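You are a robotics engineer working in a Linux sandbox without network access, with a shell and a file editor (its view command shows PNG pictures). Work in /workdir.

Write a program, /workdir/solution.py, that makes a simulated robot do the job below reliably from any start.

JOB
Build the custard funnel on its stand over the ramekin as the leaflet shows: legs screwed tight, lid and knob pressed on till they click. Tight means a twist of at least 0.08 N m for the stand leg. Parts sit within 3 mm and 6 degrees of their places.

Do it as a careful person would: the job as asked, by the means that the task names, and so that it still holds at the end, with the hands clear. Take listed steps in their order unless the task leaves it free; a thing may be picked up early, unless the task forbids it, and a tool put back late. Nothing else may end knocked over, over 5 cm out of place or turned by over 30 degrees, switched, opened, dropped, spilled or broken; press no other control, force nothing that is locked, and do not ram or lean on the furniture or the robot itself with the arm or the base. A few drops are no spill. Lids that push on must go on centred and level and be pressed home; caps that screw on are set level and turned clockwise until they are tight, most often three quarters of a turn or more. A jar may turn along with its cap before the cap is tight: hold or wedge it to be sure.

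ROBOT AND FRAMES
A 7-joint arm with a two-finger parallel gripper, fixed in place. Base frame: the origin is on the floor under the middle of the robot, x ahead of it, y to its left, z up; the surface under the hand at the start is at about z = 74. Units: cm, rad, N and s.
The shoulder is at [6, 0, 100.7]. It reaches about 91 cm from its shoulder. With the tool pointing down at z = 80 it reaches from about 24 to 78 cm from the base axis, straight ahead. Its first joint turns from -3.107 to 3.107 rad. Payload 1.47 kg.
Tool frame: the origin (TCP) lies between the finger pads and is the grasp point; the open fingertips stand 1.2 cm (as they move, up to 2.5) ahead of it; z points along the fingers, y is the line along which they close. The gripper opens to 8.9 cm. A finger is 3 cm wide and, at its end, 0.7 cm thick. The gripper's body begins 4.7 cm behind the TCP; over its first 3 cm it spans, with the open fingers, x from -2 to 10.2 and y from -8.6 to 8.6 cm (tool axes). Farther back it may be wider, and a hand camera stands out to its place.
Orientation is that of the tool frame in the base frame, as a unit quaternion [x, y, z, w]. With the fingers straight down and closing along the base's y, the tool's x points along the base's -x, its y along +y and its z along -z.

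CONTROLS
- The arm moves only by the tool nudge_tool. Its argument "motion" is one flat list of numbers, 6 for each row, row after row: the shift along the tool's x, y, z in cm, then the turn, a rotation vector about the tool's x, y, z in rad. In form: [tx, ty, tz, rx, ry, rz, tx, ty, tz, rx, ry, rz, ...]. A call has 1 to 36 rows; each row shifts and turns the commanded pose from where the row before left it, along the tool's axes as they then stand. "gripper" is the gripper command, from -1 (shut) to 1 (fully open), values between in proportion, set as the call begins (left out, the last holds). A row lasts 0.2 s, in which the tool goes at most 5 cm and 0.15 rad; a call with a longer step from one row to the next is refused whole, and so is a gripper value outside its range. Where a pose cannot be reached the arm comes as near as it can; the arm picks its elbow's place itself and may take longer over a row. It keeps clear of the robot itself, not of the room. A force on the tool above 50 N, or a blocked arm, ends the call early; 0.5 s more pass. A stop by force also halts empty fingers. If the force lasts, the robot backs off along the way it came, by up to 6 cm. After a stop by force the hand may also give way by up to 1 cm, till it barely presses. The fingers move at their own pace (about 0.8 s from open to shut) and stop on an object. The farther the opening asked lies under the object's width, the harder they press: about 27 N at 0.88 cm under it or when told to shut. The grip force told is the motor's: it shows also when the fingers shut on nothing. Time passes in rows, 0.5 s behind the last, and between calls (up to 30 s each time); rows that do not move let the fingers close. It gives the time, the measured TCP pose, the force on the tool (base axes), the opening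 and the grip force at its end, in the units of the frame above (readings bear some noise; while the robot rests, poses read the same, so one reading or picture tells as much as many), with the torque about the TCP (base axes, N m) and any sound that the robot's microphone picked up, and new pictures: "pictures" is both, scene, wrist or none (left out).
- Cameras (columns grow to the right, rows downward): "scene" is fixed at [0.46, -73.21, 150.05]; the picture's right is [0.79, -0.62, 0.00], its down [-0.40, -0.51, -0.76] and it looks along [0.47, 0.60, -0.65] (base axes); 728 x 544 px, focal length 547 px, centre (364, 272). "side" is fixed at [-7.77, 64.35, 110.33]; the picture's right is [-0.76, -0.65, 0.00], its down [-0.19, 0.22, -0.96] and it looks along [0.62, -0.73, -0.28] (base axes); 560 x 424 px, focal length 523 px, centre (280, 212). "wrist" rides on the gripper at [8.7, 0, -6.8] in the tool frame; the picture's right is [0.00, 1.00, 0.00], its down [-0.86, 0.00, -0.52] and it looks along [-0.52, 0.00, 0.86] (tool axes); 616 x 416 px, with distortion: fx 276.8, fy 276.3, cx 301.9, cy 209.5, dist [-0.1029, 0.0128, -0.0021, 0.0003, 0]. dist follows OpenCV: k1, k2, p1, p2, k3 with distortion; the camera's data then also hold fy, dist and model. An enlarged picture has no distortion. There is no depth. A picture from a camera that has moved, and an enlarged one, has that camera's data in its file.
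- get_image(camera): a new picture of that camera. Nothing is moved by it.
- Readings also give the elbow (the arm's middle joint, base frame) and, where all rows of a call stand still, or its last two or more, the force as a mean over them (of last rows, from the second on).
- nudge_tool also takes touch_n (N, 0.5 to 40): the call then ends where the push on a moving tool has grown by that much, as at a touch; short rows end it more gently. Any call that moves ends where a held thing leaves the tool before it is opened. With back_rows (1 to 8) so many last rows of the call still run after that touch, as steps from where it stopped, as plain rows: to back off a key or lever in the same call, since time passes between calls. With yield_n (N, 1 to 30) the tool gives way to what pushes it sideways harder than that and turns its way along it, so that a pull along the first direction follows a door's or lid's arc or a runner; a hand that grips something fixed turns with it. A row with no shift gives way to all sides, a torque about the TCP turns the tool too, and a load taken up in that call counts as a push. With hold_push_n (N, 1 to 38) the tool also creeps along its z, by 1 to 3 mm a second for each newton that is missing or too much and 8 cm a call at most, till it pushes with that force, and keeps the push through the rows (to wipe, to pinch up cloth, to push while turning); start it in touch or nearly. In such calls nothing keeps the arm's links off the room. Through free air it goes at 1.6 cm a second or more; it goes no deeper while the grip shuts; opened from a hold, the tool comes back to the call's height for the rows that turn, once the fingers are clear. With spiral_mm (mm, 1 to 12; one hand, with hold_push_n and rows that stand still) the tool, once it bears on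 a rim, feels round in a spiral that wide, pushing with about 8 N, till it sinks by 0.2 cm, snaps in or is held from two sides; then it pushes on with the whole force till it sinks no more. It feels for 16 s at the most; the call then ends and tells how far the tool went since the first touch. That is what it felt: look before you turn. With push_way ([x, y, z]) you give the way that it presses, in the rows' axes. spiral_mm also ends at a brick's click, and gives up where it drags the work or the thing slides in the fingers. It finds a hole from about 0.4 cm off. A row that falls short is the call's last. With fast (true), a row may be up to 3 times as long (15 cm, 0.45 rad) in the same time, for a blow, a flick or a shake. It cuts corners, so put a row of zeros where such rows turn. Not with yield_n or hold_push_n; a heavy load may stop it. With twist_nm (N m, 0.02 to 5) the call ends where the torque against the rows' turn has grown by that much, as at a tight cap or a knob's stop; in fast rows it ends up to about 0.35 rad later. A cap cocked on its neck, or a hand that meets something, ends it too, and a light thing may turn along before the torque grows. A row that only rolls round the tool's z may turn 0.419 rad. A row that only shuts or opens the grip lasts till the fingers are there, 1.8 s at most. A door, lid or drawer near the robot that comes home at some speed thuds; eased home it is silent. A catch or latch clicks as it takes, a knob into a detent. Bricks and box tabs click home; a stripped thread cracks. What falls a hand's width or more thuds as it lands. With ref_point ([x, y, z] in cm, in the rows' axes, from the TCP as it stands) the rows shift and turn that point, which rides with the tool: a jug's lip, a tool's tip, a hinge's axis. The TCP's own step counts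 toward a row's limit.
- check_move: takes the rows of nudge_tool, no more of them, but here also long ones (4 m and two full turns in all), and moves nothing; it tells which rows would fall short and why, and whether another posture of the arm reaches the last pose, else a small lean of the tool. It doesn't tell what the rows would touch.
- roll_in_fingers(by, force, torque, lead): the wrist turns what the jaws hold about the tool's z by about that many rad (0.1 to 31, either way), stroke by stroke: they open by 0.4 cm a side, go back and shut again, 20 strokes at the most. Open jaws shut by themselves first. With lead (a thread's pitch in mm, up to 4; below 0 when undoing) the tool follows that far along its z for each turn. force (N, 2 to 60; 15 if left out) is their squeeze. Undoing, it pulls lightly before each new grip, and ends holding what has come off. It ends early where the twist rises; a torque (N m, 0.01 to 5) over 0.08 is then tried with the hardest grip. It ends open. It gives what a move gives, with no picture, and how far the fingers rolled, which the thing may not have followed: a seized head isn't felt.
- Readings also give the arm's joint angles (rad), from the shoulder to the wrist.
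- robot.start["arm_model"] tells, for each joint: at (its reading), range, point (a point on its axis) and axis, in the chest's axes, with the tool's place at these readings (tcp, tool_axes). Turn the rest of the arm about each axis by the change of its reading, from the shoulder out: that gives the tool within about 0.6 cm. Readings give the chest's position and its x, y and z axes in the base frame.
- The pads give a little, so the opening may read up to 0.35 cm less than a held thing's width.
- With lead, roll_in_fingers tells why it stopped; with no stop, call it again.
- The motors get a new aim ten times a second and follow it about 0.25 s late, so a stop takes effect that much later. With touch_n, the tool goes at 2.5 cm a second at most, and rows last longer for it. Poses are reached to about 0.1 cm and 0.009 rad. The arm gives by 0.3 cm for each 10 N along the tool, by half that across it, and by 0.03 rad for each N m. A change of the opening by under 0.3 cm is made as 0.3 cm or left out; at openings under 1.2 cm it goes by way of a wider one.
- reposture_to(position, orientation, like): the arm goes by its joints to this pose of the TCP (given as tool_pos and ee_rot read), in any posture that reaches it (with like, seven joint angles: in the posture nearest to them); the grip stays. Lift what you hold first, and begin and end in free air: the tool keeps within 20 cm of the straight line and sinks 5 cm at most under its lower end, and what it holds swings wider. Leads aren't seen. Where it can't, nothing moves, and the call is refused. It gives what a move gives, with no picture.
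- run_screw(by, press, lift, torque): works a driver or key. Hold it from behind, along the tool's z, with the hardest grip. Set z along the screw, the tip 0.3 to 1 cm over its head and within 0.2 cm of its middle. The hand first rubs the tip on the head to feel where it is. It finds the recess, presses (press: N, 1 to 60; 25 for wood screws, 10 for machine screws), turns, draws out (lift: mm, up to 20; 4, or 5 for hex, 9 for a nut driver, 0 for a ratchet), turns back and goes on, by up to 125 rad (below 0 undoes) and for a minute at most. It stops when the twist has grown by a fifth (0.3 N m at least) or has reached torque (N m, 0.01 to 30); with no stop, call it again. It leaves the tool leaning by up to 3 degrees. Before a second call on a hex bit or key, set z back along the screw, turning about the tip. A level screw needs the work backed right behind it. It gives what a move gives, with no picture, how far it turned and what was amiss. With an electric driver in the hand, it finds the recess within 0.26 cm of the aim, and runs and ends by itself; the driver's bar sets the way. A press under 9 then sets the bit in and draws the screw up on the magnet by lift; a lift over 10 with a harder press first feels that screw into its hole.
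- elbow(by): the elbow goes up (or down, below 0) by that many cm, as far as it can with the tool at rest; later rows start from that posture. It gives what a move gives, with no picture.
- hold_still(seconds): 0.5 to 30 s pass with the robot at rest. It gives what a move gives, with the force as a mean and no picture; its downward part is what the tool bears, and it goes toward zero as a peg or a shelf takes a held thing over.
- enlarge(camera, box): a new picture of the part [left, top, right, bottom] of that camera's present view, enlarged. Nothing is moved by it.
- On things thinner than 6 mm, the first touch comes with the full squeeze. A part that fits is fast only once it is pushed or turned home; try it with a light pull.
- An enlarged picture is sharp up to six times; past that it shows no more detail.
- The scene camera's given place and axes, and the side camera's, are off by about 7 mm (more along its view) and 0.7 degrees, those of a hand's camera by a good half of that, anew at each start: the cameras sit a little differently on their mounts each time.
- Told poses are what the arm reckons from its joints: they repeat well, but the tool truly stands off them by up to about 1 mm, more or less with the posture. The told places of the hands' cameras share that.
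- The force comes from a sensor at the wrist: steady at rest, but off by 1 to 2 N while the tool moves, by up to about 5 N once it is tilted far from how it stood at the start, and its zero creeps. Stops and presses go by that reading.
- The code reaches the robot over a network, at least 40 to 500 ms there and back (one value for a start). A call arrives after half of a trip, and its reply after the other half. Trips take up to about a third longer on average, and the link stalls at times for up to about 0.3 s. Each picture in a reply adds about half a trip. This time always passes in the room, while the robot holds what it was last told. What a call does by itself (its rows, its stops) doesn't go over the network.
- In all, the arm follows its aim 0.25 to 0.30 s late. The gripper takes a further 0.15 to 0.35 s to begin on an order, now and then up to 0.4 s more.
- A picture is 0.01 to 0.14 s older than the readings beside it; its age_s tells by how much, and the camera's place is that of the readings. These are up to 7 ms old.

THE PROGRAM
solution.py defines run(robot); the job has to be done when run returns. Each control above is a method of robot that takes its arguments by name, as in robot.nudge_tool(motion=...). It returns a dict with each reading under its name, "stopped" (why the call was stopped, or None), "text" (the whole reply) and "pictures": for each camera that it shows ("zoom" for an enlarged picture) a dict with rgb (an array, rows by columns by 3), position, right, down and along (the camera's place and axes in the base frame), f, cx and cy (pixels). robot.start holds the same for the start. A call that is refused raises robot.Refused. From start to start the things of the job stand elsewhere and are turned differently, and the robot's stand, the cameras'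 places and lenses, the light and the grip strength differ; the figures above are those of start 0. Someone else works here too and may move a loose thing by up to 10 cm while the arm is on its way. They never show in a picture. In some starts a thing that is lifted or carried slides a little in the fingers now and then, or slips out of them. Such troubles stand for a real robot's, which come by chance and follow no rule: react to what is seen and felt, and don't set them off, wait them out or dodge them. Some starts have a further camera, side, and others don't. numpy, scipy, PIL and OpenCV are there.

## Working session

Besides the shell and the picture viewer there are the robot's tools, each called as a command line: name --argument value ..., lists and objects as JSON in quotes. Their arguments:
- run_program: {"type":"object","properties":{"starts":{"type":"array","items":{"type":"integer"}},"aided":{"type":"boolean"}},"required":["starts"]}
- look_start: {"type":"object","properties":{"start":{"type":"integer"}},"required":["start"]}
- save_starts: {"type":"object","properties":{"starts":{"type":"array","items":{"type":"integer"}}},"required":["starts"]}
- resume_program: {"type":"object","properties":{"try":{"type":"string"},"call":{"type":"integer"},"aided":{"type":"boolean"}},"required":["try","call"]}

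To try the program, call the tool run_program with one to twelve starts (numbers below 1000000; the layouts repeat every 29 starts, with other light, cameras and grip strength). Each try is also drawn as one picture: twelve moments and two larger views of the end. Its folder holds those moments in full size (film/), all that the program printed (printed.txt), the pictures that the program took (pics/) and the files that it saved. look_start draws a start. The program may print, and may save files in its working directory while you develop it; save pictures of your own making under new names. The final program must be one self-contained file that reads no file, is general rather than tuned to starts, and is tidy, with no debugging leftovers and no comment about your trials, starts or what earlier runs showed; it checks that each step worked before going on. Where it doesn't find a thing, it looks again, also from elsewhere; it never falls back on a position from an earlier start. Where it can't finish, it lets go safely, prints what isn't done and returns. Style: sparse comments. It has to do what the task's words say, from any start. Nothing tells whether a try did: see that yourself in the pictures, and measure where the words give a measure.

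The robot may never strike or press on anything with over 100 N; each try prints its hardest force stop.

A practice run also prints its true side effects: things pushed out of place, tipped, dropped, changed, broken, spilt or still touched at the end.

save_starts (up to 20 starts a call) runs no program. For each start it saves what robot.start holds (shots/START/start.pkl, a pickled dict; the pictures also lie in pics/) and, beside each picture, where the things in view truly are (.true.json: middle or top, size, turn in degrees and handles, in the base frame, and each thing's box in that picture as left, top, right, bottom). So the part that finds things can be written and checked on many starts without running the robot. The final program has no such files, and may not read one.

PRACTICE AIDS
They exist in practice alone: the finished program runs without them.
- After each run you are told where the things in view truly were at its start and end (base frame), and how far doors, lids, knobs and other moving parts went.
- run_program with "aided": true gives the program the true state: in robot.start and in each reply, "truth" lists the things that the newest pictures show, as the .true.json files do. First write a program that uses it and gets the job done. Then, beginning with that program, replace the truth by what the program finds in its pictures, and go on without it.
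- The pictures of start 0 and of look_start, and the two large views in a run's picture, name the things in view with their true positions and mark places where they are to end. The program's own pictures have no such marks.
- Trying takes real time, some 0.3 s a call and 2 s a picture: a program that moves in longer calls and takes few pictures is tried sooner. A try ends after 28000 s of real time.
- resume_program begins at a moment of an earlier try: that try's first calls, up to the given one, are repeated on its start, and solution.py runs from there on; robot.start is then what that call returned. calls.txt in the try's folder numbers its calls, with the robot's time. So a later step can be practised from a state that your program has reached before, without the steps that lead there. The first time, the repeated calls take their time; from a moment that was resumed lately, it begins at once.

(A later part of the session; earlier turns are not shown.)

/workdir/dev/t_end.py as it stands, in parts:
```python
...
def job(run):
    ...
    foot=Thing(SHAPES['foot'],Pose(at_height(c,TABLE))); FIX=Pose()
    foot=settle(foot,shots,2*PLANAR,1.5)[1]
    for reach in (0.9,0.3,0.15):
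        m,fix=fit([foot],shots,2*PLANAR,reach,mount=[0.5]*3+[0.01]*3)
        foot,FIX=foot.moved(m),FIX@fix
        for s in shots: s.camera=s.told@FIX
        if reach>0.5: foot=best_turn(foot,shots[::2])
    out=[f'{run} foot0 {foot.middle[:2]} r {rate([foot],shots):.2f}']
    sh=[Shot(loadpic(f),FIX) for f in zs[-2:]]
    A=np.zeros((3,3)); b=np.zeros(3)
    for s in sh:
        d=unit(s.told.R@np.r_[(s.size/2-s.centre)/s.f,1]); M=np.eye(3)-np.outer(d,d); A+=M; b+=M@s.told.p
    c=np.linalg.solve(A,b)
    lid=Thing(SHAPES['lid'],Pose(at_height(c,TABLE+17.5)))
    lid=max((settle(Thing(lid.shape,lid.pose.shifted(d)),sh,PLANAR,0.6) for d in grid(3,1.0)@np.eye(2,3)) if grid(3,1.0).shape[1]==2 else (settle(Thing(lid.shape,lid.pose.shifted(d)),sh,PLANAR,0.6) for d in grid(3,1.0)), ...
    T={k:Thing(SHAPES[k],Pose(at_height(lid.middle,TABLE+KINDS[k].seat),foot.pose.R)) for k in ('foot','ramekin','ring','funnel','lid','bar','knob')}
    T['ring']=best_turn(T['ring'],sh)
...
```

run_program --starts '[436,437,438,439,440,441,442,443,444,445,446,447]'

```text
start 436: the program ran to its end; ended at 1037 s after 476 calls; force stops 0; side effects: none; picture: runs/045_start436/film.png
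truly, at the start (base frame, cm): stand foot middle [37.4, 38.5, 75.1], turned 10.0 degrees; orange ramekin middle [16.9, 46.0, 77.3], turned -45.0 degrees; stand ring middle [11.2, 62.2, 76.3], turned -45.0 degrees; steel funnel middle [26.7, 56.0, 80.8], turned -45.0 degrees; plunger middle [59.6, 34.9, 82.4], turned -45.0 degrees; strainer disc middle [53.7, 29.3, 76.6], turned 165.0 degrees; coil spring middle [73.2, 12.9, 76.5], turned 96.0 degrees; spring collar middle [68.8, 25.7, 76.1], turned -45.0 degrees; finger bar middle [61.4, 21.1, 76.2], turned -45.0 degrees; stand leg middle [17.6, 75.7, 82.7], turned -45.0 degrees; stand leg middle [21.9, 71.4, 82.7], turned -45.0 degrees; stand leg middle [26.1, 67.2, 82.7], turned -45.0 degrees; funnel lid middle [62.8, 3.8, 76.1], turned 149.0 degrees; plunger knob middle [67.9, 32.7, 76.4], turned -2.0 degrees; funnel stand board middle [17.6, 59.4, 76.7], turned -45.0 degrees; funnel valve board middle [59.3, 18.9, 75.6], turned -45.0 degrees
truly, at the end (base frame, cm): stand foot middle [37.2, 38.4, 75.1], turned 9.0 degrees; orange ramekin middle [37.1, 38.5, 77.6], turned -61.0 degrees; stand ring middle [38.1, 38.1, 89.8], turned -111.0 degrees; steel funnel middle [37.1, 38.6, 86.6], turned -82.0 degrees; plunger middle [37.1, 38.6, 88.6], turned -14.0 degrees; strainer disc middle [37.1, 38.6, 90.0], turned 153.0 degrees; coil spring middle [37.1, 38.6, 89.6], turned 138.0 degrees; spring collar middle [37.1, 38.7, 91.6], turned -18.0 degrees; finger bar middle [37.1, 38.7, 94.4], turned 129.0 degrees; stand leg middle [43.3, 36.0, 83.1], turned 46.0 degrees; stand leg middle [32.0, 34.3, 83.1], turned 54.0 degrees; stand leg middle [36.2, 44.9, 83.1], turned 122.0 degrees; funnel lid middle [37.1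, 38.6, 92.7], turned -179.0 degrees; plunger knob middle [37.1, 38.6, 96.4], turned 16.0 degrees; funnel leaflet middle [55.3, 66.6, 87.3], turned -50.0 degrees; funnel stand board middle [17.6, 59.4, 76.7], turned -45.0 degrees
The funnel is built.

start 437: the program ran to its end; ended at 970 s after 439 calls; force stops 0; side effects: none; picture: runs/045_start437/film.png
truly, at the start (base frame, cm): stand foot middle [54.0, -2.4, 75.1], turned -98.0 degrees; orange ramekin middle [40.9, 14.8, 77.3], turned -87.0 degrees; stand ring middle [47.4, 30.7, 76.3], turned -87.0 degrees; steel funnel middle [54.9, 15.8, 80.8], turned -87.0 degrees; plunger middle [60.2, -21.5, 82.4], turned -84.0 degrees; strainer disc middle [42.9, -23.3, 76.6], turned 80.0 degrees; coil spring middle [51.4, -47.8, 76.5], turned 178.0 degrees; spring collar middle [61.5, -34.4, 76.1], turned -84.0 degrees; finger bar middle [52.9, -33.3, 76.2], turned -84.0 degrees; stand leg middle [61.1, 36.5, 82.7], turned -87.0 degrees; stand leg middle [61.5, 30.5, 82.7], turned -87.0 degrees; stand leg middle [61.9, 24.5, 82.7], turned -87.0 degrees; funnel lid middle [37.2, -45.1, 76.1], turned -21.0 degrees; plunger knob middle [64.8, -38.2, 76.4], turned -163.0 degrees; funnel stand board middle [50.4, 24.3, 76.7], turned -87.0 degrees; funnel leaflet middle [82.6, -9.7, 87.3], turned -86.0 degrees
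truly, at the end (base frame, cm): stand foot middle [53.9, -2.3, 75.1], turned -97.0 degrees; orange ramekin middle [53.9, -2.3, 77.6], turned -62.0 degrees; stand ring middle [54.9, -2.4, 89.8], turned -97.0 degrees; steel funnel middle [54.0, -2.3, 86.6], turned -115.0 degrees; plunger middle [54.0, -2.2, 88.6], turned -86.0 degrees; strainer disc middle [54.0, -2.3, 90.0], turned 124.0 degrees; coil spring middle [54.1, -2.2, 89.6], turned -117.0 degrees; spring collar middle [54.0, -2.2, 91.6], turned -65.0 degrees; finger bar middle [54.0, -2.3, 94.4], turned 83.0 degrees; stand leg middle [60.5, -3.1, 83.1], turned -6.0 degrees; stand leg middle [49.9, -7.5, 83.1], turned 37.0 degrees; stand leg middle [51.4, 3.8, 83.1], turned 61.0 degrees; funnel lid middle [54.0, -2.3, 92.7], turned 28.0 degrees; plunger knob middle [54.1, -2.2, 96.4], turned -134.0 degrees; funnel stand board middle [50.4, 24.3, 76.7], turned -87.0 degrees
The funnel is built.

start 438: the program ran to its end; ended at 1133 s after 470 calls; force stops 0; side effects: none; picture: runs/045_start438/film.png
truly, at the start (base frame, cm): stand foot middle [39.6, -4.5, 75.1], turned -90.0 degrees; orange ramekin middle [32.6, 12.5, 77.3], turned 161.0 degrees; stand ring middle [43.1, 28.1, 76.3], turned -89.0 degrees; steel funnel middle [50.0, 13.0, 80.8], turned -89.0 degrees; plunger middle [57.1, -20.9, 82.4], turned -92.0 degrees; strainer disc middle [32.8, -25.3, 76.6], turned -163.0 degrees; coil spring middle [62.5, -42.6, 74.6], turned -92.0 degrees; spring collar middle [56.6, -33.9, 76.1], turned -92.0 degrees; finger bar middle [48.2, -31.5, 76.2], turned -92.0 degrees; stand leg middle [57.1, 33.5, 82.7], turned -89.0 degrees; stand leg middle [57.2, 27.5, 82.7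], turned -89.0 degrees; stand leg middle [57.3, 21.5, 82.7], turned -89.0 degrees; funnel lid middle [51.3, -42.8, 76.1], turned 175.0 degrees; plunger knob middle [64.8, -40.1, 75.5], turned -178.0 degrees; funnel valve board middle [45.2, -31.4, 75.6], turned -92.0 degrees; funnel leaflet middle [74.9, 1.1, 87.3], turned -87.0 degrees
truly, at the end (base frame, cm): stand foot middle [39.5, -4.4, 75.1], turned -91.0 degrees; orange ramekin middle [39.6, -4.3, 77.6], turned 116.0 degrees; stand ring middle [40.5, -4.4, 89.8], turned -91.0 degrees; steel funnel middle [39.5, -4.4, 86.6], turned -93.0 degrees; plunger middle [39.5, -4.4, 88.6], turned -71.0 degrees; strainer disc middle [39.5, -4.4, 90.0], turned -112.0 degrees; coil spring middle [39.6, -4.4, 89.6], turned -56.0 degrees; spring collar middle [39.5, -4.4, 91.6], turned -65.0 degrees; finger bar middle [39.5, -4.4, 94.4], turned -92.0 degrees; stand leg middle [36.1, -10.0, 83.1], turned -34.0 degrees; stand leg middle [36.4, 1.4, 83.1], turned 49.0 degrees; stand leg middle [46.1, -4.5, 83.1], turned 52.0 degrees; funnel lid middle [39.5, -4.4, 92.7], turned -163.0 degrees; plunger knob middle [39.5, -4.4, 96.4], turned -136.0 degrees; funnel stand board middle [45.8, 21.7, 76.7], turned -89.0 degrees
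spring: the fingers met something
The funnel is built.

start 439: the program ran to its end; ended at 970 s after 465 calls; force stops 0; side effects: none; picture: runs/045_start439/film.png
truly, at the start (base frame, cm): stand foot middle [34.5, -18.5, 75.1], turned -170.0 degrees; orange ramekin middle [29.0, -0.1, 77.3], turned -91.0 degrees; stand ring middle [36.8, 15.2, 76.3], turned -91.0 degrees; steel funnel middle [43.0, -0.2, 80.8], turned -91.0 degrees; plunger middle [51.3, -37.9, 82.4], turned -90.0 degrees; strainer disc middle [40.9, -36.9, 76.6], turned 40.0 degrees; coil spring middle [38.5, -59.0, 76.5], turned 28.0 degrees; spring collar middle [51.3, -50.9, 76.1], turned -90.0 degrees; finger bar middle [42.8, -48.8, 76.2], turned -90.0 degrees; stand leg middle [50.9, 19.9, 82.7], turned -91.0 degrees; stand leg middle [50.8, 13.9, 82.7], turned -91.0 degrees; stand leg middle [50.6, 7.9, 82.7], turned -91.0 degrees; funnel lid middle [30.3, -58.0, 76.1], turned -105.0 degrees; plunger knob middle [27.9, -47.6, 76.4], turned -59.0 degrees; funnel valve board middle [39.8, -48.8, 75.6], turned -90.0 degrees
truly, at the end (base frame, cm): stand foot middle [34.4, -18.5, 75.1], turned -170.0 degrees; orange ramekin middle [34.3, -18.5, 77.6], turned -95.0 degrees; stand ring middle [34.6, -19.5, 89.8], turned -170.0 degrees; steel funnel middle [34.4, -18.5, 86.6], turned -120.0 degrees; plunger middle [34.4, -18.5, 88.6], turned -96.0 degrees; strainer disc middle [34.4, -18.5, 90.0], turned 59.0 degrees; coil spring middle [34.3, -18.5, 89.6], turned 83.0 degrees; spring collar middle [34.3, -18.5, 91.6], turned -91.0 degrees; finger bar middle [34.4, -18.5, 94.4], turned -110.0 degrees; stand leg middle [35.5, -25.0, 83.1], turned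 26.0 degrees; stand leg middle [28.2, -16.2, 83.1], turned 12.0 degrees; stand leg middle [39.4, -14.3, 83.1], turned 27.0 degrees; funnel lid middle [34.4, -18.5, 92.7], turned -81.0 degrees; plunger knob middle [34.4, -18.4, 96.4], turned -23.0 degrees; funnel stand board middle [39.2, 8.7, 76.7], turned -91.0 degrees
The funnel is built.

start 440: the program ran to its end; ended at 973 s after 457 calls; force stops 0; side effects: none; picture: runs/045_start440/film.png
truly, at the start (base frame, cm): stand foot middle [39.3, -4.2, 75.1], turned -108.0 degrees; orange ramekin middle [25.2, 14.2, 77.3], turned 56.0 degrees; stand ring middle [37.7, 30.0, 76.3], turned -90.0 degrees; steel funnel middle [44.3, 14.7, 80.8], turned -90.0 degrees; plunger middle [51.4, -22.6, 82.4], turned -86.0 degrees; strainer disc middle [27.8, -25.1, 76.6], turned -28.0 degrees; coil spring middle [39.6, -30.5, 76.5], turned -86.0 degrees; spring collar middle [52.2, -35.6, 76.1], turned -86.0 degrees; finger bar middle [43.6, -34.1, 76.2], turned -86.0 degrees; stand leg middle [51.8, 35.0, 82.7], turned -90.0 degrees; stand leg middle [51.8, 29.0, 82.7], turned -90.0 degrees; stand leg middle [51.8, 23.0, 82.7], turned -90.0 degrees; funnel lid middle [41.5, -45.3, 76.1], turned -86.0 degrees; plunger knob middle [55.6, -30.6, 76.4], turned -99.0 degrees; funnel stand board middle [40.3, 23.5, 76.7], turned -90.0 degrees; funnel leaflet middle [73.4, -9.0, 87.3], turned -95.0 degrees
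truly, at the end (base frame, cm): stand foot middle [39.4, -4.3, 75.1], turned -108.0 degrees; orange ramekin middle [39.4, -4.3, 77.6], turned 27.0 degrees; stand ring middle [40.3, -4.5, 89.8], turned -108.0 degrees; steel funnel middle [39.4, -4.3, 86.6], turned -125.0 degrees; plunger middle [39.4, -4.3, 88.6], turned -78.0 degrees; strainer disc middle [39.4, -4.3, 90.0], turned 26.0 degrees; coil spring middle [39.4, -4.2, 89.6], turned -96.0 degrees; spring collar middle [39.4, -4.2, 91.6], turned -46.0 degrees; finger bar middle [39.4, -4.3, 94.4], turned 73.0 degrees; stand leg middle [45.6, -6.4, 83.1], turned -3.0 degrees; stand leg middle [34.4, -8.7, 83.1], turned -30.0 degrees; stand leg middle [38.0, 2.2, 83.1], turned 65.0 degrees; funnel lid middle [39.4, -4.3, 92.7], turned -47.0 degrees; plunger knob middle [39.4, -4.3, 96.4], turned -92.0 degrees; funnel leaflet middle [73.4, -9.0, 87.3], turned -95.0 degrees; funnel stand board middle [40.3, 23.5, 76.7], turned -90.0 degrees
The funnel is built.

start 441: the program ran to its end; ended at 1007 s after 471 calls; force stops 0; side effects: none; picture: runs/045_start441/film.png
truly, at the start (base frame, cm): stand foot middle [41.8, -15.9, 75.1], turned -95.0 degrees; orange ramekin middle [27.6, 3.9, 77.3], turned 113.0 degrees; stand ring middle [38.3, 19.4, 76.3], turned -93.0 degrees; steel funnel middle [44.0, 3.8, 80.8], turned -93.0 degrees; plunger middle [51.1, -33.4, 82.4], turned -92.0 degrees; strainer disc middle [31.7, -31.6, 76.6], turned -77.0 degrees; coil spring middle [37.9, -39.9, 76.5], turned 52.0 degrees; spring collar middle [50.7, -46.4, 76.1], turned -92.0 degrees; finger bar middle [42.3, -44.2, 76.2], turned -92.0 degrees; stand leg middle [52.6, 23.6, 82.7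], turned -93.0 degrees; stand leg middle [52.2, 17.6, 82.7], turned -93.0 degrees; stand leg middle [51.9, 11.7, 82.7], turned -93.0 degrees; funnel lid middle [29.1, -45.6, 76.1], turned 96.0 degrees; plunger knob middle [29.1, -54.4, 76.4], turned 122.0 degrees; funnel stand board middle [40.4, 12.8, 76.7], turned -93.0 degrees
truly, at the end (base frame, cm): stand foot middle [41.7, -15.8, 75.1], turned -95.0 degrees; orange ramekin middle [41.7, -15.8, 77.6], turned 65.0 degrees; stand ring middle [42.7, -15.9, 89.8], turned -95.0 degrees; steel funnel middle [41.7, -15.8, 86.6], turned -163.0 degrees; plunger middle [41.8, -15.8, 88.6], turned -72.0 degrees; strainer disc middle [41.8, -15.8, 90.0], turned -26.0 degrees; coil spring middle [41.8, -15.8, 89.6], turned 73.0 degrees; spring collar middle [41.8, -15.8, 91.6], turned -75.0 degrees; finger bar middle [41.8, -15.8, 94.4], turned -95.0 degrees; stand leg middle [37.9, -21.2, 83.1], turned -38.0 degrees; stand leg middle [38.9, -9.8, 83.1], turned 35.0 degrees; stand leg middle [48.3, -16.4, 83.1], turned 28.0 degrees; funnel lid middle [41.7, -15.8, 92.7], turned 141.0 degrees; plunger knob middle [41.8, -15.8, 96.4], turned 164.0 degrees; funnel leaflet middle [69.4, -13.3, 87.3], turned -91.0 degrees
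The funnel is built.

start 442: the program ran to its end; ended at 1376 s after 615 calls; force stops 0; side effects: none; picture: runs/045_start442/film.png
truly, at the start (base frame, cm): stand foot middle [40.1, -10.0, 75.1], turned -118.0 degrees; orange ramekin middle [27.4, 8.8, 77.3], turned 164.0 degrees; stand ring middle [37.0, 26.1, 76.3], turned -89.0 degrees; steel funnel middle [43.8, 10.9, 80.8], turned -89.0 degrees; plunger middle [51.8, -27.5, 82.4], turned -90.0 degrees; strainer disc middle [40.2, -28.9, 76.6], turned 177.0 degrees; coil spring middle [59.7, -36.9, 75.6], turned -178.0 degrees; spring collar middle [51.8, -40.5, 76.1], turned -90.0 degrees; finger bar middle [43.3, -38.5, 76.2], turned -90.0 degrees; stand leg middle [50.9, 31.4, 82.7], turned -89.0 degrees; stand leg middle [51.0, 25.4, 82.7], turned -89.0 degrees; stand leg middle [51.1, 19.4, 82.7], turned -89.0 degrees; funnel lid middle [29.0, -49.9, 76.1], turned -128.0 degrees; plunger knob middle [59.8, -47.7, 75.5], turned -14.0 degrees; funnel leaflet middle [69.1, -7.9, 87.3], turned -94.0 degrees; funnel valve board middle [40.3, -38.5, 75.6], turned -90.0 degrees
truly, at the end (base frame, cm): stand foot middle [40.2, -10.8, 75.1], turned -124.0 degrees; orange ramekin middle [40.1, -10.8, 77.6], turned 138.0 degrees; stand ring middle [41.1, -11.3, 89.8], turned -124.0 degrees; steel funnel middle [40.2, -10.7, 86.6], turned -123.0 degrees; plunger middle [40.2, -10.7, 88.6], turned -71.0 degrees; strainer disc middle [40.2, -10.7, 90.0], turned 171.0 degrees; coil spring middle [40.1, -10.6, 89.6], turned -168.0 degrees; spring collar middle [40.2, -10.7, 91.6], turned -51.0 degrees; finger bar middle [40.2, -10.7, 94.4], turned 55.0 degrees; stand leg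 middle [45.7, -14.5, 83.1], turned -85.0 degrees; stand leg middle [34.3, -13.7, 83.1], turned 29.0 degrees; stand leg middle [40.7, -4.2, 83.1], turned 43.0 degrees; funnel lid middle [40.2, -10.7, 92.7], turned -82.0 degrees; plunger knob middle [40.2, -10.6, 96.4], turned 6.0 degrees; funnel valve board middle [40.3, -38.5, 75.6], turned -90.0 degrees
leg 3: it does not go down
leg 3: it does not go down
The funnel is built.

start 443: the program ran to its end; ended at 1088 s after 445 calls; force stops 0; side effects: none; picture: runs/045_start443/film.png
truly, at the start (base frame, cm): stand foot middle [48.7, -10.7, 75.1], turned -112.0 degrees; orange ramekin middle [33.3, 9.7, 77.3], turned 35.0 degrees; stand ring middle [42.6, 24.9, 76.3], turned -91.0 degrees; steel funnel middle [48.7, 9.4, 80.8], turned -91.0 degrees; plunger middle [57.2, -30.0, 82.4], turned -93.0 degrees; strainer disc middle [32.9, -30.7, 76.6], turned 159.0 degrees; coil spring middle [51.1, -53.0, 76.5], turned -158.0 degrees; spring collar middle [56.5, -43.0, 76.1], turned -93.0 degrees; finger bar middle [48.1, -40.6, 76.2], turned -93.0 degrees; stand leg middle [56.7, 29.5, 82.7], turned -91.0 degrees; stand leg middle [56.6, 23.6, 82.7], turned -91.0 degrees; stand leg middle [56.4, 17.6, 82.7], turned -91.0 degrees; funnel lid middle [31.1, -46.9, 76.1], turned -2.0 degrees; plunger knob middle [68.8, -48.2, 75.2], turned -80.0 degrees; funnel stand board middle [45.0, 18.3, 76.7], turned -91.0 degrees
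truly, at the end (base frame, cm): stand foot middle [48.6, -10.8, 75.1], turned -112.0 degrees; orange ramekin middle [48.6, -10.7, 77.6], turned -26.0 degrees; stand ring middle [49.5, -11.1, 89.8], turned -112.0 degrees; steel funnel middle [48.5, -10.8, 86.6], turned -134.0 degrees; plunger middle [48.6, -10.9, 88.6], turned -89.0 degrees; strainer disc middle [48.5, -10.8, 90.0], turned -170.0 degrees; coil spring middle [48.5, -10.8, 89.6], turned -136.0 degrees; spring collar middle [48.5, -10.8, 91.6], turned -95.0 degrees; finger bar middle [48.5, -10.9, 94.4], turned -54.0 degrees; stand leg middle [54.7, -13.2, 83.1], turned -29.0 degrees; stand leg middle [43.4, -14.9, 83.1], turned 36.0 degrees; stand leg middle [47.6, -4.2, 83.1], turned 36.0 degrees; funnel lid middle [48.5, -10.8, 92.7], turned 48.0 degrees; plunger knob middle [48.6, -10.9, 96.4], turned -109.0 degrees; funnel valve board middle [45.1, -40.5, 75.6], turned -93.0 degrees
The funnel is built.

start 444: the program ran to its end; ended at 1082 s after 480 calls; force stops 0; side effects: none; picture: runs/045_start444/film.png
truly, at the start (base frame, cm): stand foot middle [34.0, 40.8, 75.1], turned 64.0 degrees; orange ramekin middle [10.8, 44.8, 77.3], turned 123.0 degrees; stand ring middle [6.4, 61.1, 76.3], turned -44.0 degrees; steel funnel middle [22.0, 55.1, 80.8], turned -44.0 degrees; plunger middle [53.0, 34.9, 82.4], turned -47.0 degrees; strainer disc middle [42.8, 24.9, 76.6], turned -162.0 degrees; coil spring middle [37.9, 11.1, 76.5], turned 151.0 degrees; spring collar middle [61.9, 25.4, 76.1], turned -47.0 degrees; finger bar middle [54.4, 21.1, 76.2], turned -47.0 degrees; stand leg middle [12.5, 74.6, 82.7], turned -44.0 degrees; stand leg middle [16.9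, 70.5, 82.7], turned -44.0 degrees; stand leg middle [21.2, 66.3, 82.7], turned -44.0 degrees; funnel lid middle [70.7, 21.0, 76.0], turned -23.0 degrees; plunger knob middle [63.7, 10.7, 76.4], turned 174.0 degrees; funnel stand board middle [12.8, 58.4, 76.7], turned -44.0 degrees
truly, at the end (base frame, cm): stand foot middle [33.9, 40.6, 75.1], turned 64.0 degrees; orange ramekin middle [33.8, 40.6, 77.6], turned 44.0 degrees; stand ring middle [34.7, 41.2, 89.8], turned -56.0 degrees; steel funnel middle [33.9, 40.6, 86.6], turned -54.0 degrees; plunger middle [33.9, 40.7, 88.6], turned -32.0 degrees; strainer disc middle [33.9, 40.6, 90.0], turned -121.0 degrees; coil spring middle [33.9, 40.7, 89.6], turned -167.0 degrees; spring collar middle [34.0, 40.7, 91.6], turned 0.0 degrees; finger bar middle [33.9, 40.7, 94.4], turned 125.0 degrees; stand leg middle [34.4, 34.0, 83.1], turned 55.0 degrees; stand leg middle [27.9, 43.5, 83.1], turned 57.0 degrees; stand leg middle [39.3, 44.4, 83.1], turned 41.0 degrees; funnel lid middle [33.9, 40.6, 92.7], turned 8.0 degrees; plunger knob middle [33.9, 40.7, 96.4], turned -159.0 degrees; funnel valve board middle [52.2, 19.0, 75.6], turned -47.0 degrees; funnel leaflet middle [59.5, 54.8, 87.3], turned -37.0 degrees
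plunger: it did not come up: stopped in row 14: the held thing left the tool; the commanded pose is now the measured one
The funnel is built.

start 445: the program ran to its end; ended at 956 s after 454 calls; force stops 0; side effects: none; picture: runs/045_start445/film.png
truly, at the start (base frame, cm): stand foot middle [46.0, -17.2, 75.1], turned 76.0 degrees; orange ramekin middle [31.2, 2.7, 77.3], turned 20.0 degrees; stand ring middle [40.7, 18.6, 76.3], turned -88.0 degrees; steel funnel middle [47.8, 3.6, 80.8], turned -88.0 degrees; plunger middle [56.8, -32.5, 82.4], turned -90.0 degrees; strainer disc middle [40.3, -36.2, 76.6], turned 12.0 degrees; coil spring middle [65.3, -43.0, 75.6], turned 105.0 degrees; spring collar middle [56.8, -45.5, 76.1], turned -90.0 degrees; finger bar middle [48.3, -43.5, 76.2], turned -90.0 degrees; stand leg middle [54.5, 24.2, 82.7], turned -88.0 degrees; stand leg middle [54.7, 18.2, 82.7], turned -88.0 degrees; stand leg middle [55.0, 12.2, 82.7], turned -88.0 degrees; funnel lid middle [42.9, -55.3, 76.1], turned 107.0 degrees; plunger knob middle [52.7, -48.4, 76.4], turned 123.0 degrees; funnel leaflet middle [75.7, -7.2, 87.3], turned -86.0 degrees; funnel valve board middle [45.3, -43.5, 75.6], turned -90.0 degrees
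truly, at the end (base frame, cm): stand foot middle [46.0, -17.1, 75.1], turned 76.0 degrees; orange ramekin middle [46.0, -17.1, 77.6], turned 2.0 degrees; stand ring middle [46.3, -18.0, 89.8], turned -164.0 degrees; steel funnel middle [46.0, -17.1, 86.6], turned -109.0 degrees; plunger middle [46.0, -17.1, 88.6], turned -86.0 degrees; strainer disc middle [46.0, -17.1, 90.0], turned 37.0 degrees; coil spring middle [46.0, -17.1, 89.6], turned 131.0 degrees; spring collar middle [46.0, -17.1, 91.6], turned -34.0 degrees; finger bar middle [46.0, -17.2, 94.4], turned -104.0 degrees; stand leg middle [47.8, -23.4, 83.1], turned 30.0 degrees; stand leg middle [39.6, -15.5, 83.1], turned 33.0 degrees; stand leg middle [50.6, -12.3, 83.1], turned 33.0 degrees; funnel lid middle [46.0, -17.1, 92.7], turned 139.0 degrees; plunger knob middle [46.0, -17.1, 96.4], turned 142.0 degrees; funnel stand board middle [43.5, 12.2, 76.7], turned -87.0 degrees; funnel leaflet middle [75.7, -7.2, 87.3], turned -86.0 degrees
The funnel is built.

start 446: the program ran to its end; ended at 1049 s after 458 calls; force stops 0; side effects: none; picture: runs/045_start446/film.png
truly, at the start (base frame, cm): stand foot middle [41.1, -9.8, 75.1], turned -112.0 degrees; orange ramekin middle [32.5, 11.4, 77.3], turned -180.0 degrees; stand ring middle [38.2, 24.8, 76.3], turned -91.0 degrees; steel funnel middle [44.5, 9.4, 80.8], turned -91.0 degrees; plunger middle [51.8, -27.5, 82.4], turned -90.0 degrees; strainer disc middle [42.6, -28.3, 76.6], turned -94.0 degrees; coil spring middle [34.3, -37.5, 76.5], turned 73.0 degrees; spring collar middle [51.8, -40.5, 76.1], turned -90.0 degrees; finger bar middle [43.3, -38.5, 76.2], turned -90.0 degrees; stand leg middle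 [52.3, 29.6, 82.7], turned -91.0 degrees; stand leg middle [52.2, 23.6, 82.7], turned -91.0 degrees; stand leg middle [52.1, 17.6, 82.7], turned -91.0 degrees; funnel lid middle [25.2, -43.3, 76.1], turned 151.0 degrees; plunger knob middle [60.1, -43.4, 75.5], turned 90.0 degrees; funnel stand board middle [40.6, 18.3, 76.7], turned -91.0 degrees
truly, at the end (base frame, cm): stand foot middle [41.1, -9.8, 75.1], turned -113.0 degrees; orange ramekin middle [41.2, -9.7, 77.6], turned 123.0 degrees; stand ring middle [42.1, -10.1, 89.8], turned -113.0 degrees; steel funnel middle [41.1, -9.7, 86.6], turned -134.0 degrees; plunger middle [41.1, -9.7, 88.7], turned -59.0 degrees; strainer disc middle [41.1, -9.7, 90.0], turned -66.0 degrees; coil spring middle [41.0, -9.6, 89.6], turned 101.0 degrees; spring collar middle [41.1, -9.7, 91.6], turned -55.0 degrees; finger bar middle [41.1, -9.7, 94.4], turned 70.0 degrees; stand leg middle [47.2, -12.3, 83.1], turned -23.0 degrees; stand leg middle [35.9, -13.8, 83.1], turned 24.0 degrees; stand leg middle [40.2, -3.2, 83.1], turned 45.0 degrees; funnel lid middle [41.1, -9.7, 92.7], turned -156.0 degrees; plunger knob middle [41.1, -9.6, 96.4], turned 125.0 degrees; funnel stand board middle [40.6, 18.3, 76.7], turned -91.0 degrees; funnel leaflet middle [69.4, -6.0, 87.3], turned -91.0 degrees
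The funnel is built.

start 447: the program ran to its end; ended at 950 s after 440 calls; force stops 0; side effects: none; picture: runs/045_start447/film.png
truly, at the start (base frame, cm): stand foot middle [35.2, -15.3, 75.1], turned 118.0 degrees; orange ramekin middle [28.4, 5.1, 77.3], turned -92.0 degrees; stand ring middle [36.4, 20.3, 76.3], turned -92.0 degrees; steel funnel middle [42.4, 4.8, 80.8], turned -92.0 degrees; plunger middle [51.8, -32.5, 82.4], turned -91.0 degrees; strainer disc middle [28.4, -37.5, 76.6], turned 149.0 degrees; coil spring middle [60.3, -40.8, 75.6], turned -53.0 degrees; spring collar middle [51.6, -45.5, 76.1], turned -91.0 degrees; finger bar middle [43.1, -43.3, 76.2], turned -91.0 degrees; stand leg middle [50.6, 24.8, 82.7], turned -92.0 degrees; stand leg middle [50.4, 18.8, 82.7], turned -92.0 degrees; stand leg middle [50.2, 12.8, 82.7], turned -92.0 degrees; funnel lid middle [31.4, -51.5, 76.1], turned -112.0 degrees; plunger knob middle [46.4, -52.0, 76.4], turned 179.0 degrees; funnel valve board middle [40.1, -43.3, 75.6], turned -91.0 degrees
truly, at the end (base frame, cm): stand foot middle [35.1, -15.4, 75.1], turned 119.0 degrees; orange ramekin middle [35.1, -15.3, 77.6], turned -166.0 degrees; stand ring middle [34.2, -15.8, 89.8], turned 119.0 degrees; steel funnel middle [35.0, -15.3, 86.6], turned -142.0 degrees; plunger middle [35.0, -15.3, 88.6], turned -94.0 degrees; strainer disc middle [35.0, -15.3, 90.0], turned 166.0 degrees; coil spring middle [35.1, -15.3, 89.6], turned -9.0 degrees; spring collar middle [35.0, -15.4, 91.6], turned -100.0 degrees; finger bar middle [35.0, -15.4, 94.4], turned -61.0 degrees; stand leg middle [40.8, -18.8, 83.1], turned -42.0 degrees; stand leg middle [29.3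, -18.5, 83.1], turned 30.0 degrees; stand leg middle [35.2, -8.8, 83.1], turned 26.0 degrees; funnel lid middle [35.0, -15.3, 92.7], turned -79.0 degrees; plunger knob middle [35.0, -15.3, 96.4], turned -162.0 degrees; funnel stand board middle [38.7, 13.7, 76.7], turned -92.0 degrees
The funnel is built.
```

```bash
cd /workdir; sed -i 's/for f in zs\[-2:\]\]/for f in zs[-4:]]/' dev/t_end.py && OMP_NUM_THREADS=1 python3 dev/t_end.py $(ls runs | grep "^04[45]_" | grep -v 434) 2>&1 | grep -v foot0 | cut -c1-170; tail -70 runs/045_start436/calls.txt | awk '{printf "%s:%s:%s ", $1, $2, substr($4,1,1)} END {print ""}'
```

```text
   foot [45.994 32.93 ] r0.68 | ring [0.044 0.007] r0.53 | lid [ 0.025 -0.032] r0.46 | bar [ 0.018 -0.044] r0.56 | knob [-0.022 -0.101] r0.49
   foot [56.637 30.678] r0.67 | ring [0.069 0.003] r0.53 | lid [-0.02   0.035] r0.54 | bar [-0.03   0.029] r0.61 | knob [-0.056 -0.043] r0.39
   foot [46.393 40.237] r0.64 | ring [0.017 0.004] r0.55 | lid [-0.002 -0.013] r0.47 | bar [0.033 0.022] r0.55 | knob [ 0.091 -0.017] r0.43
   foot [38.841 33.083] r0.64 | ring [0.03  0.076] r0.50 | lid [ 0.055 -0.009] r0.42 | bar [ 0.059 -0.03 ] r0.56 | knob [-0.017 -0.03 ] r0.42
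   foot [ 38.663 -20.725] r0.64 | ring [ 0.081 -0.034] r0.53 | lid [0.038 0.018] r0.54 | bar [ 0.096 -0.04 ] r0.53 | knob [0.131 0.008] r0.52
   foot [41.984 30.462] r0.66 | ring [0.039 0.005] r0.53 | lid [0.007 0.058] r0.45 | bar [-0.02   0.089] r0.64 | knob [-0.079  0.071] r0.45
   foot [48.021 26.417] r0.61 | ring [0.053 0.039] r0.56 | lid [ 0.042 -0.017] r0.58 | bar [ 0.045 -0.031] r0.60 | knob [ 0.081 -0.093] r0.50
   foot [ 34.587 -14.85 ] r0.63 | ring [0.041 0.001] r0.51 | lid [0.063 0.03 ] r0.50 | bar [0.101 0.049] r0.53 | knob [0.089 0.121] r0.40
   foot [ 45.277 -18.869] r0.61 | ring [ 0.094 -0.022] r0.56 | lid [ 0.068 -0.051] r0.49 | bar [ 0.083 -0.066] r0.26 | knob [0.086 0.012] r0.34
   foot [48.125 34.757] r0.65 | ring [0.081 0.005] r0.57 | lid [0.004 0.007] r0.53 | bar [-0.022  0.035] r0.66 | knob [-0.023  0.089] r0.55
   foot [ 47.819 -10.541] r0.62 | ring [-0.022  0.006] r0.55 | lid [ 0.03  -0.073] r0.56 | bar [ 0.058 -0.063] r0.55 | knob [ 0.029 -0.046] r0.55
   foot [37.16  38.598] r0.64 | ring [ 0.048 -0.012] r0.53 | lid [0.008 0.09 ] r0.43 | bar [0.006 0.144] r0.44 | knob [-0.061  0.129] r0.34
   foot [53.821 -2.168] r0.64 | ring [0.009 0.021] r0.37 | lid [-0.004  0.002] r0.34 | bar [ 0.036 -0.016] r0.25 | knob [0.078 0.012] r0.20
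   foot [39.602 -4.289] r0.66 | ring [0.052 0.015] r0.52 | lid [ 0.005 -0.058] r0.52 | bar [-0.023 -0.063] r0.57 | knob [-0.091 -0.07 ] r0.47
   foot [ 34.442 -18.59 ] r0.64 | ring [ 0.072 -0.043] r0.56 | lid [ 0.051 -0.009] r0.59 | bar [0.062 0.009] r0.60 | knob [0.024 0.075] r0.54
   foot [39.497 -4.382] r0.62 | ring [0.044 0.022] r0.50 | lid [0.064 0.013] r0.48 | bar [ 0.061 -0.024] r0.37 | knob [ 0.065 -0.088] r0.43
   foot [ 41.779 -15.72 ] r0.62 | ring [0.024 0.047] r0.51 | lid [0.008 0.063] r0.41 | bar [0.033 0.046] r0.54 | knob [0.065 0.008] r0.42
   foot [ 40.287 -10.588] r0.62 | ring [ 0.074 -0.016] r0.56 | lid [0.041 0.03 ] r0.61 | bar [0.042 0.069] r0.55 | knob [-0.033  0.085] r0.51
   foot [ 48.712 -10.814] r0.66 | ring [0.064 0.018] r0.53 | lid [-0.017 -0.046] r0.43 | bar [-0.062 -0.101] r0.59 | knob [ 0.028 -0.073] r0.43
   foot [33.799 40.517] r0.64 | ring [-0.005  0.074] r0.57 | lid [0.033 0.02 ] r0.49 | bar [0.06  0.035] r0.60 | knob [0.062 0.115] r0.48
   foot [ 45.94  -17.048] r0.63 | ring [0.088 0.008] r0.55 | lid [ 0.056 -0.031] r0.47 | bar [ 0.045 -0.061] r0.61 | knob [ 0.022 -0.018] r0.38
   foot [41.297 -9.769] r0.61 | ring [ 0.044 -0.039] r0.56 | lid [0.008 0.031] r0.47 | bar [-0.016  0.052] r0.58 | knob [-0.049  0.112] r0.37
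   foot [ 35.11  -15.394] r0.62 | ring [-0.026 -0.023] r0.51 | lid [-0.111 -0.012] r0.50 | bar [-0.082 -0.047] r0.56 | knob [-0.06   0.017] r0.31
407:911.6:e 408:914.5:n 409:916.0:n 410:916.9:n 411:920.5:n 412:928.3:n 413:928.4:e 414:928.6:e 415:930.9:n 416:931.0:e 417:931.2:e 418:932.4:n 419:937.0:n 420:938.3:n 421:939.4:n 422:942.7:n 423:942.8:e 424:944.6:n 425:944.7:e 426:949.6:n 427:949.8:e 428:951.5:n 429:951.6:e 430:954.9:n 431:955.0:e 432:958.4:n 433:959.9:n 434:960.7:n 435:964.4:n 436:969.1:n 437:969.2:e 438:969.4:e 439:972.0:n 440:972.1:e 441:972.4:e 442:973.6:n 443:978.1:n 444:982.6:n 445:983.8:n 446:984.9:n 447:986.5:n 448:986.6:e 449:988.4:n 450:988.5:e 451:992.8:n 452:992.9:e 453:994.9:n 454:995.0:e 455:1001.3:n 456:1001.4:e 457:1003.3:n 458:1003.5:e 459:1008.7:n 460:1012.8:n 461:1014.3:n 462:1014.4:e 463:1015.5:n 464:1015.6:e 465:1017.3:n 466:1018.3:n 467:1022.3:n 468:1023.9:e 469:1024.0:e 470:1026.0:n 471:1026.1:e 472:1032.4:n 473:1032.5:e 474:1034.5:n 475:1034.6:e 476:1037.2:n 
```

View /workdir/runs/045_start442/film.png

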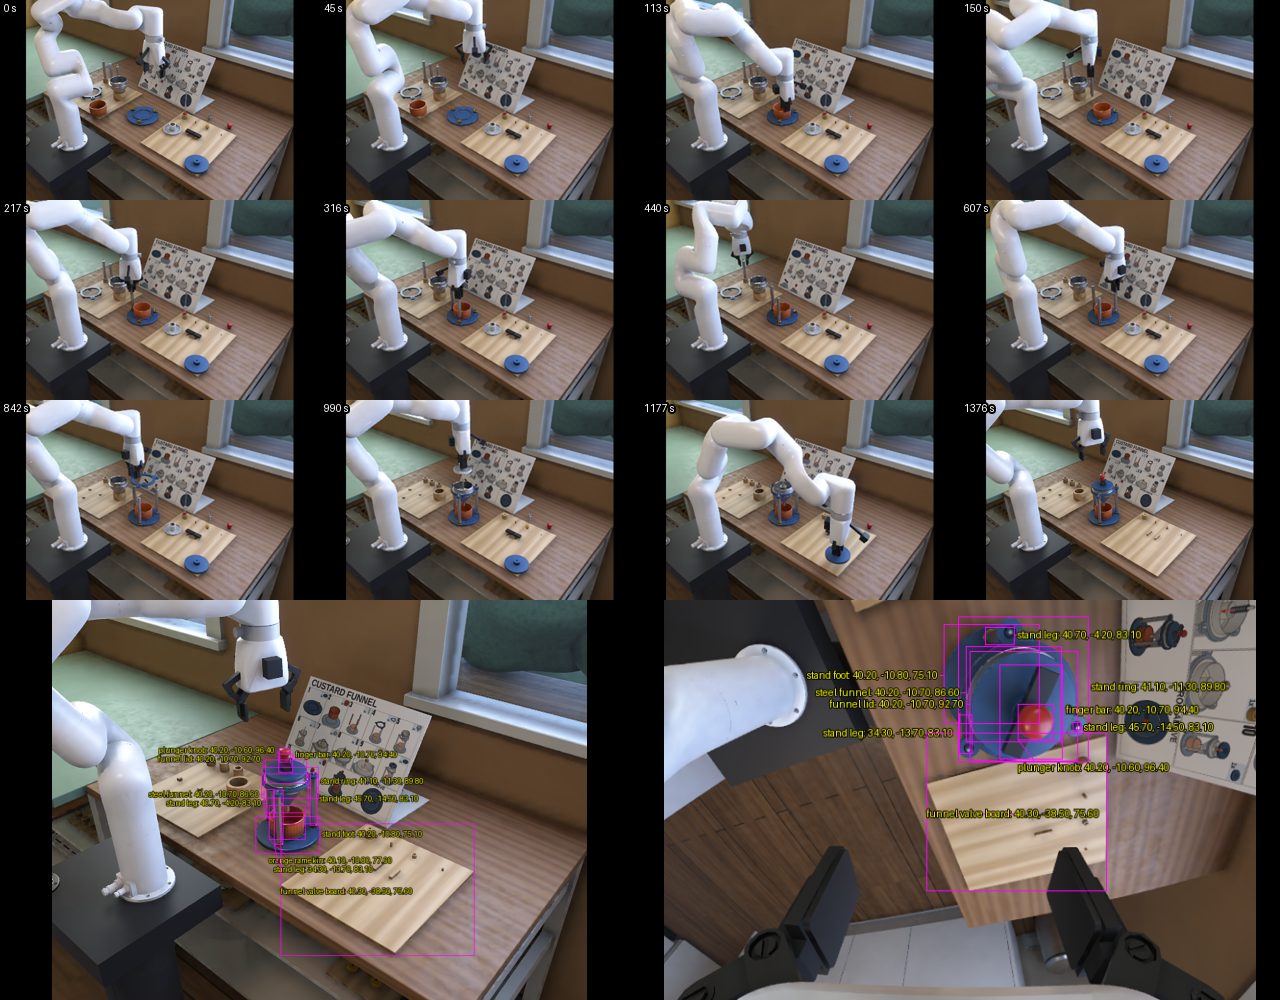

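```bash
cd /workdir && md5sum solution.py runs/044_start424/solution.py runs/045_start447/solution.py; grep -nE "open\(|pickle|truth|import |_spy|log\(" solution.py; grep -n "#" solution.py | grep -v "# ----"; cat runs/04[45]_*/printed.txt | sed 's/: stopped in row [0-9]*//; s/; the commanded.*//' | sort | uniq -c | sort -rn
```

```text
107242c8fc979649fff252d890c632d8  solution.py
107242c8fc979649fff252d890c632d8  runs/044_start424/solution.py
107242c8fc979649fff252d890c632d8  runs/045_start447/solution.py
2:from collections import namedtuple
3:from contextlib import suppress
4:from functools import cached_property
5:from itertools import product
7:import cv2
8:import numpy as np
9:from scipy.spatial.transform import Rotation
526:        image = cv2.GaussianBlur(np.log(self.rgb + np.float32(15)), (0, 0), 1.0)
545:        warm, yellow, cool = np.log(r / g), np.log(g / b), np.log(b / r)
370:# seat, entry: heights over the foot's underside, when home and when just clear of what it goes onto.
371:# slack: how far over its seat a light push may end. drop: how far over it the part may be let go.
372:# period: the turn after which it looks the same (0 if round). lying: its tilts when it has fallen over.
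387:# The pads meet the part at (radius, height) and reach up to depth past there, but not below floor.
870:                # A flipped wrist comes round as the hand stretches out.
     23 The funnel is built.
      9 knob: it is not to be seen
      2 leg 3: it does not go down
      1 spring: the fingers met something
      1 ring: the way was cut short: the held thing left the tool
      1 ring: it does not go down
      1 plunger: it did not come up: the held thing left the tool
      1 lid: the way was cut short: the held thing left the tool
      1 knob: the way was cut short: the held thing left the tool
      1 knob: it needs another grip
      1 knob: it did not come up: the held thing left the tool
      1 Stopped: the knob could not be fitted. Not fitted: knob
```

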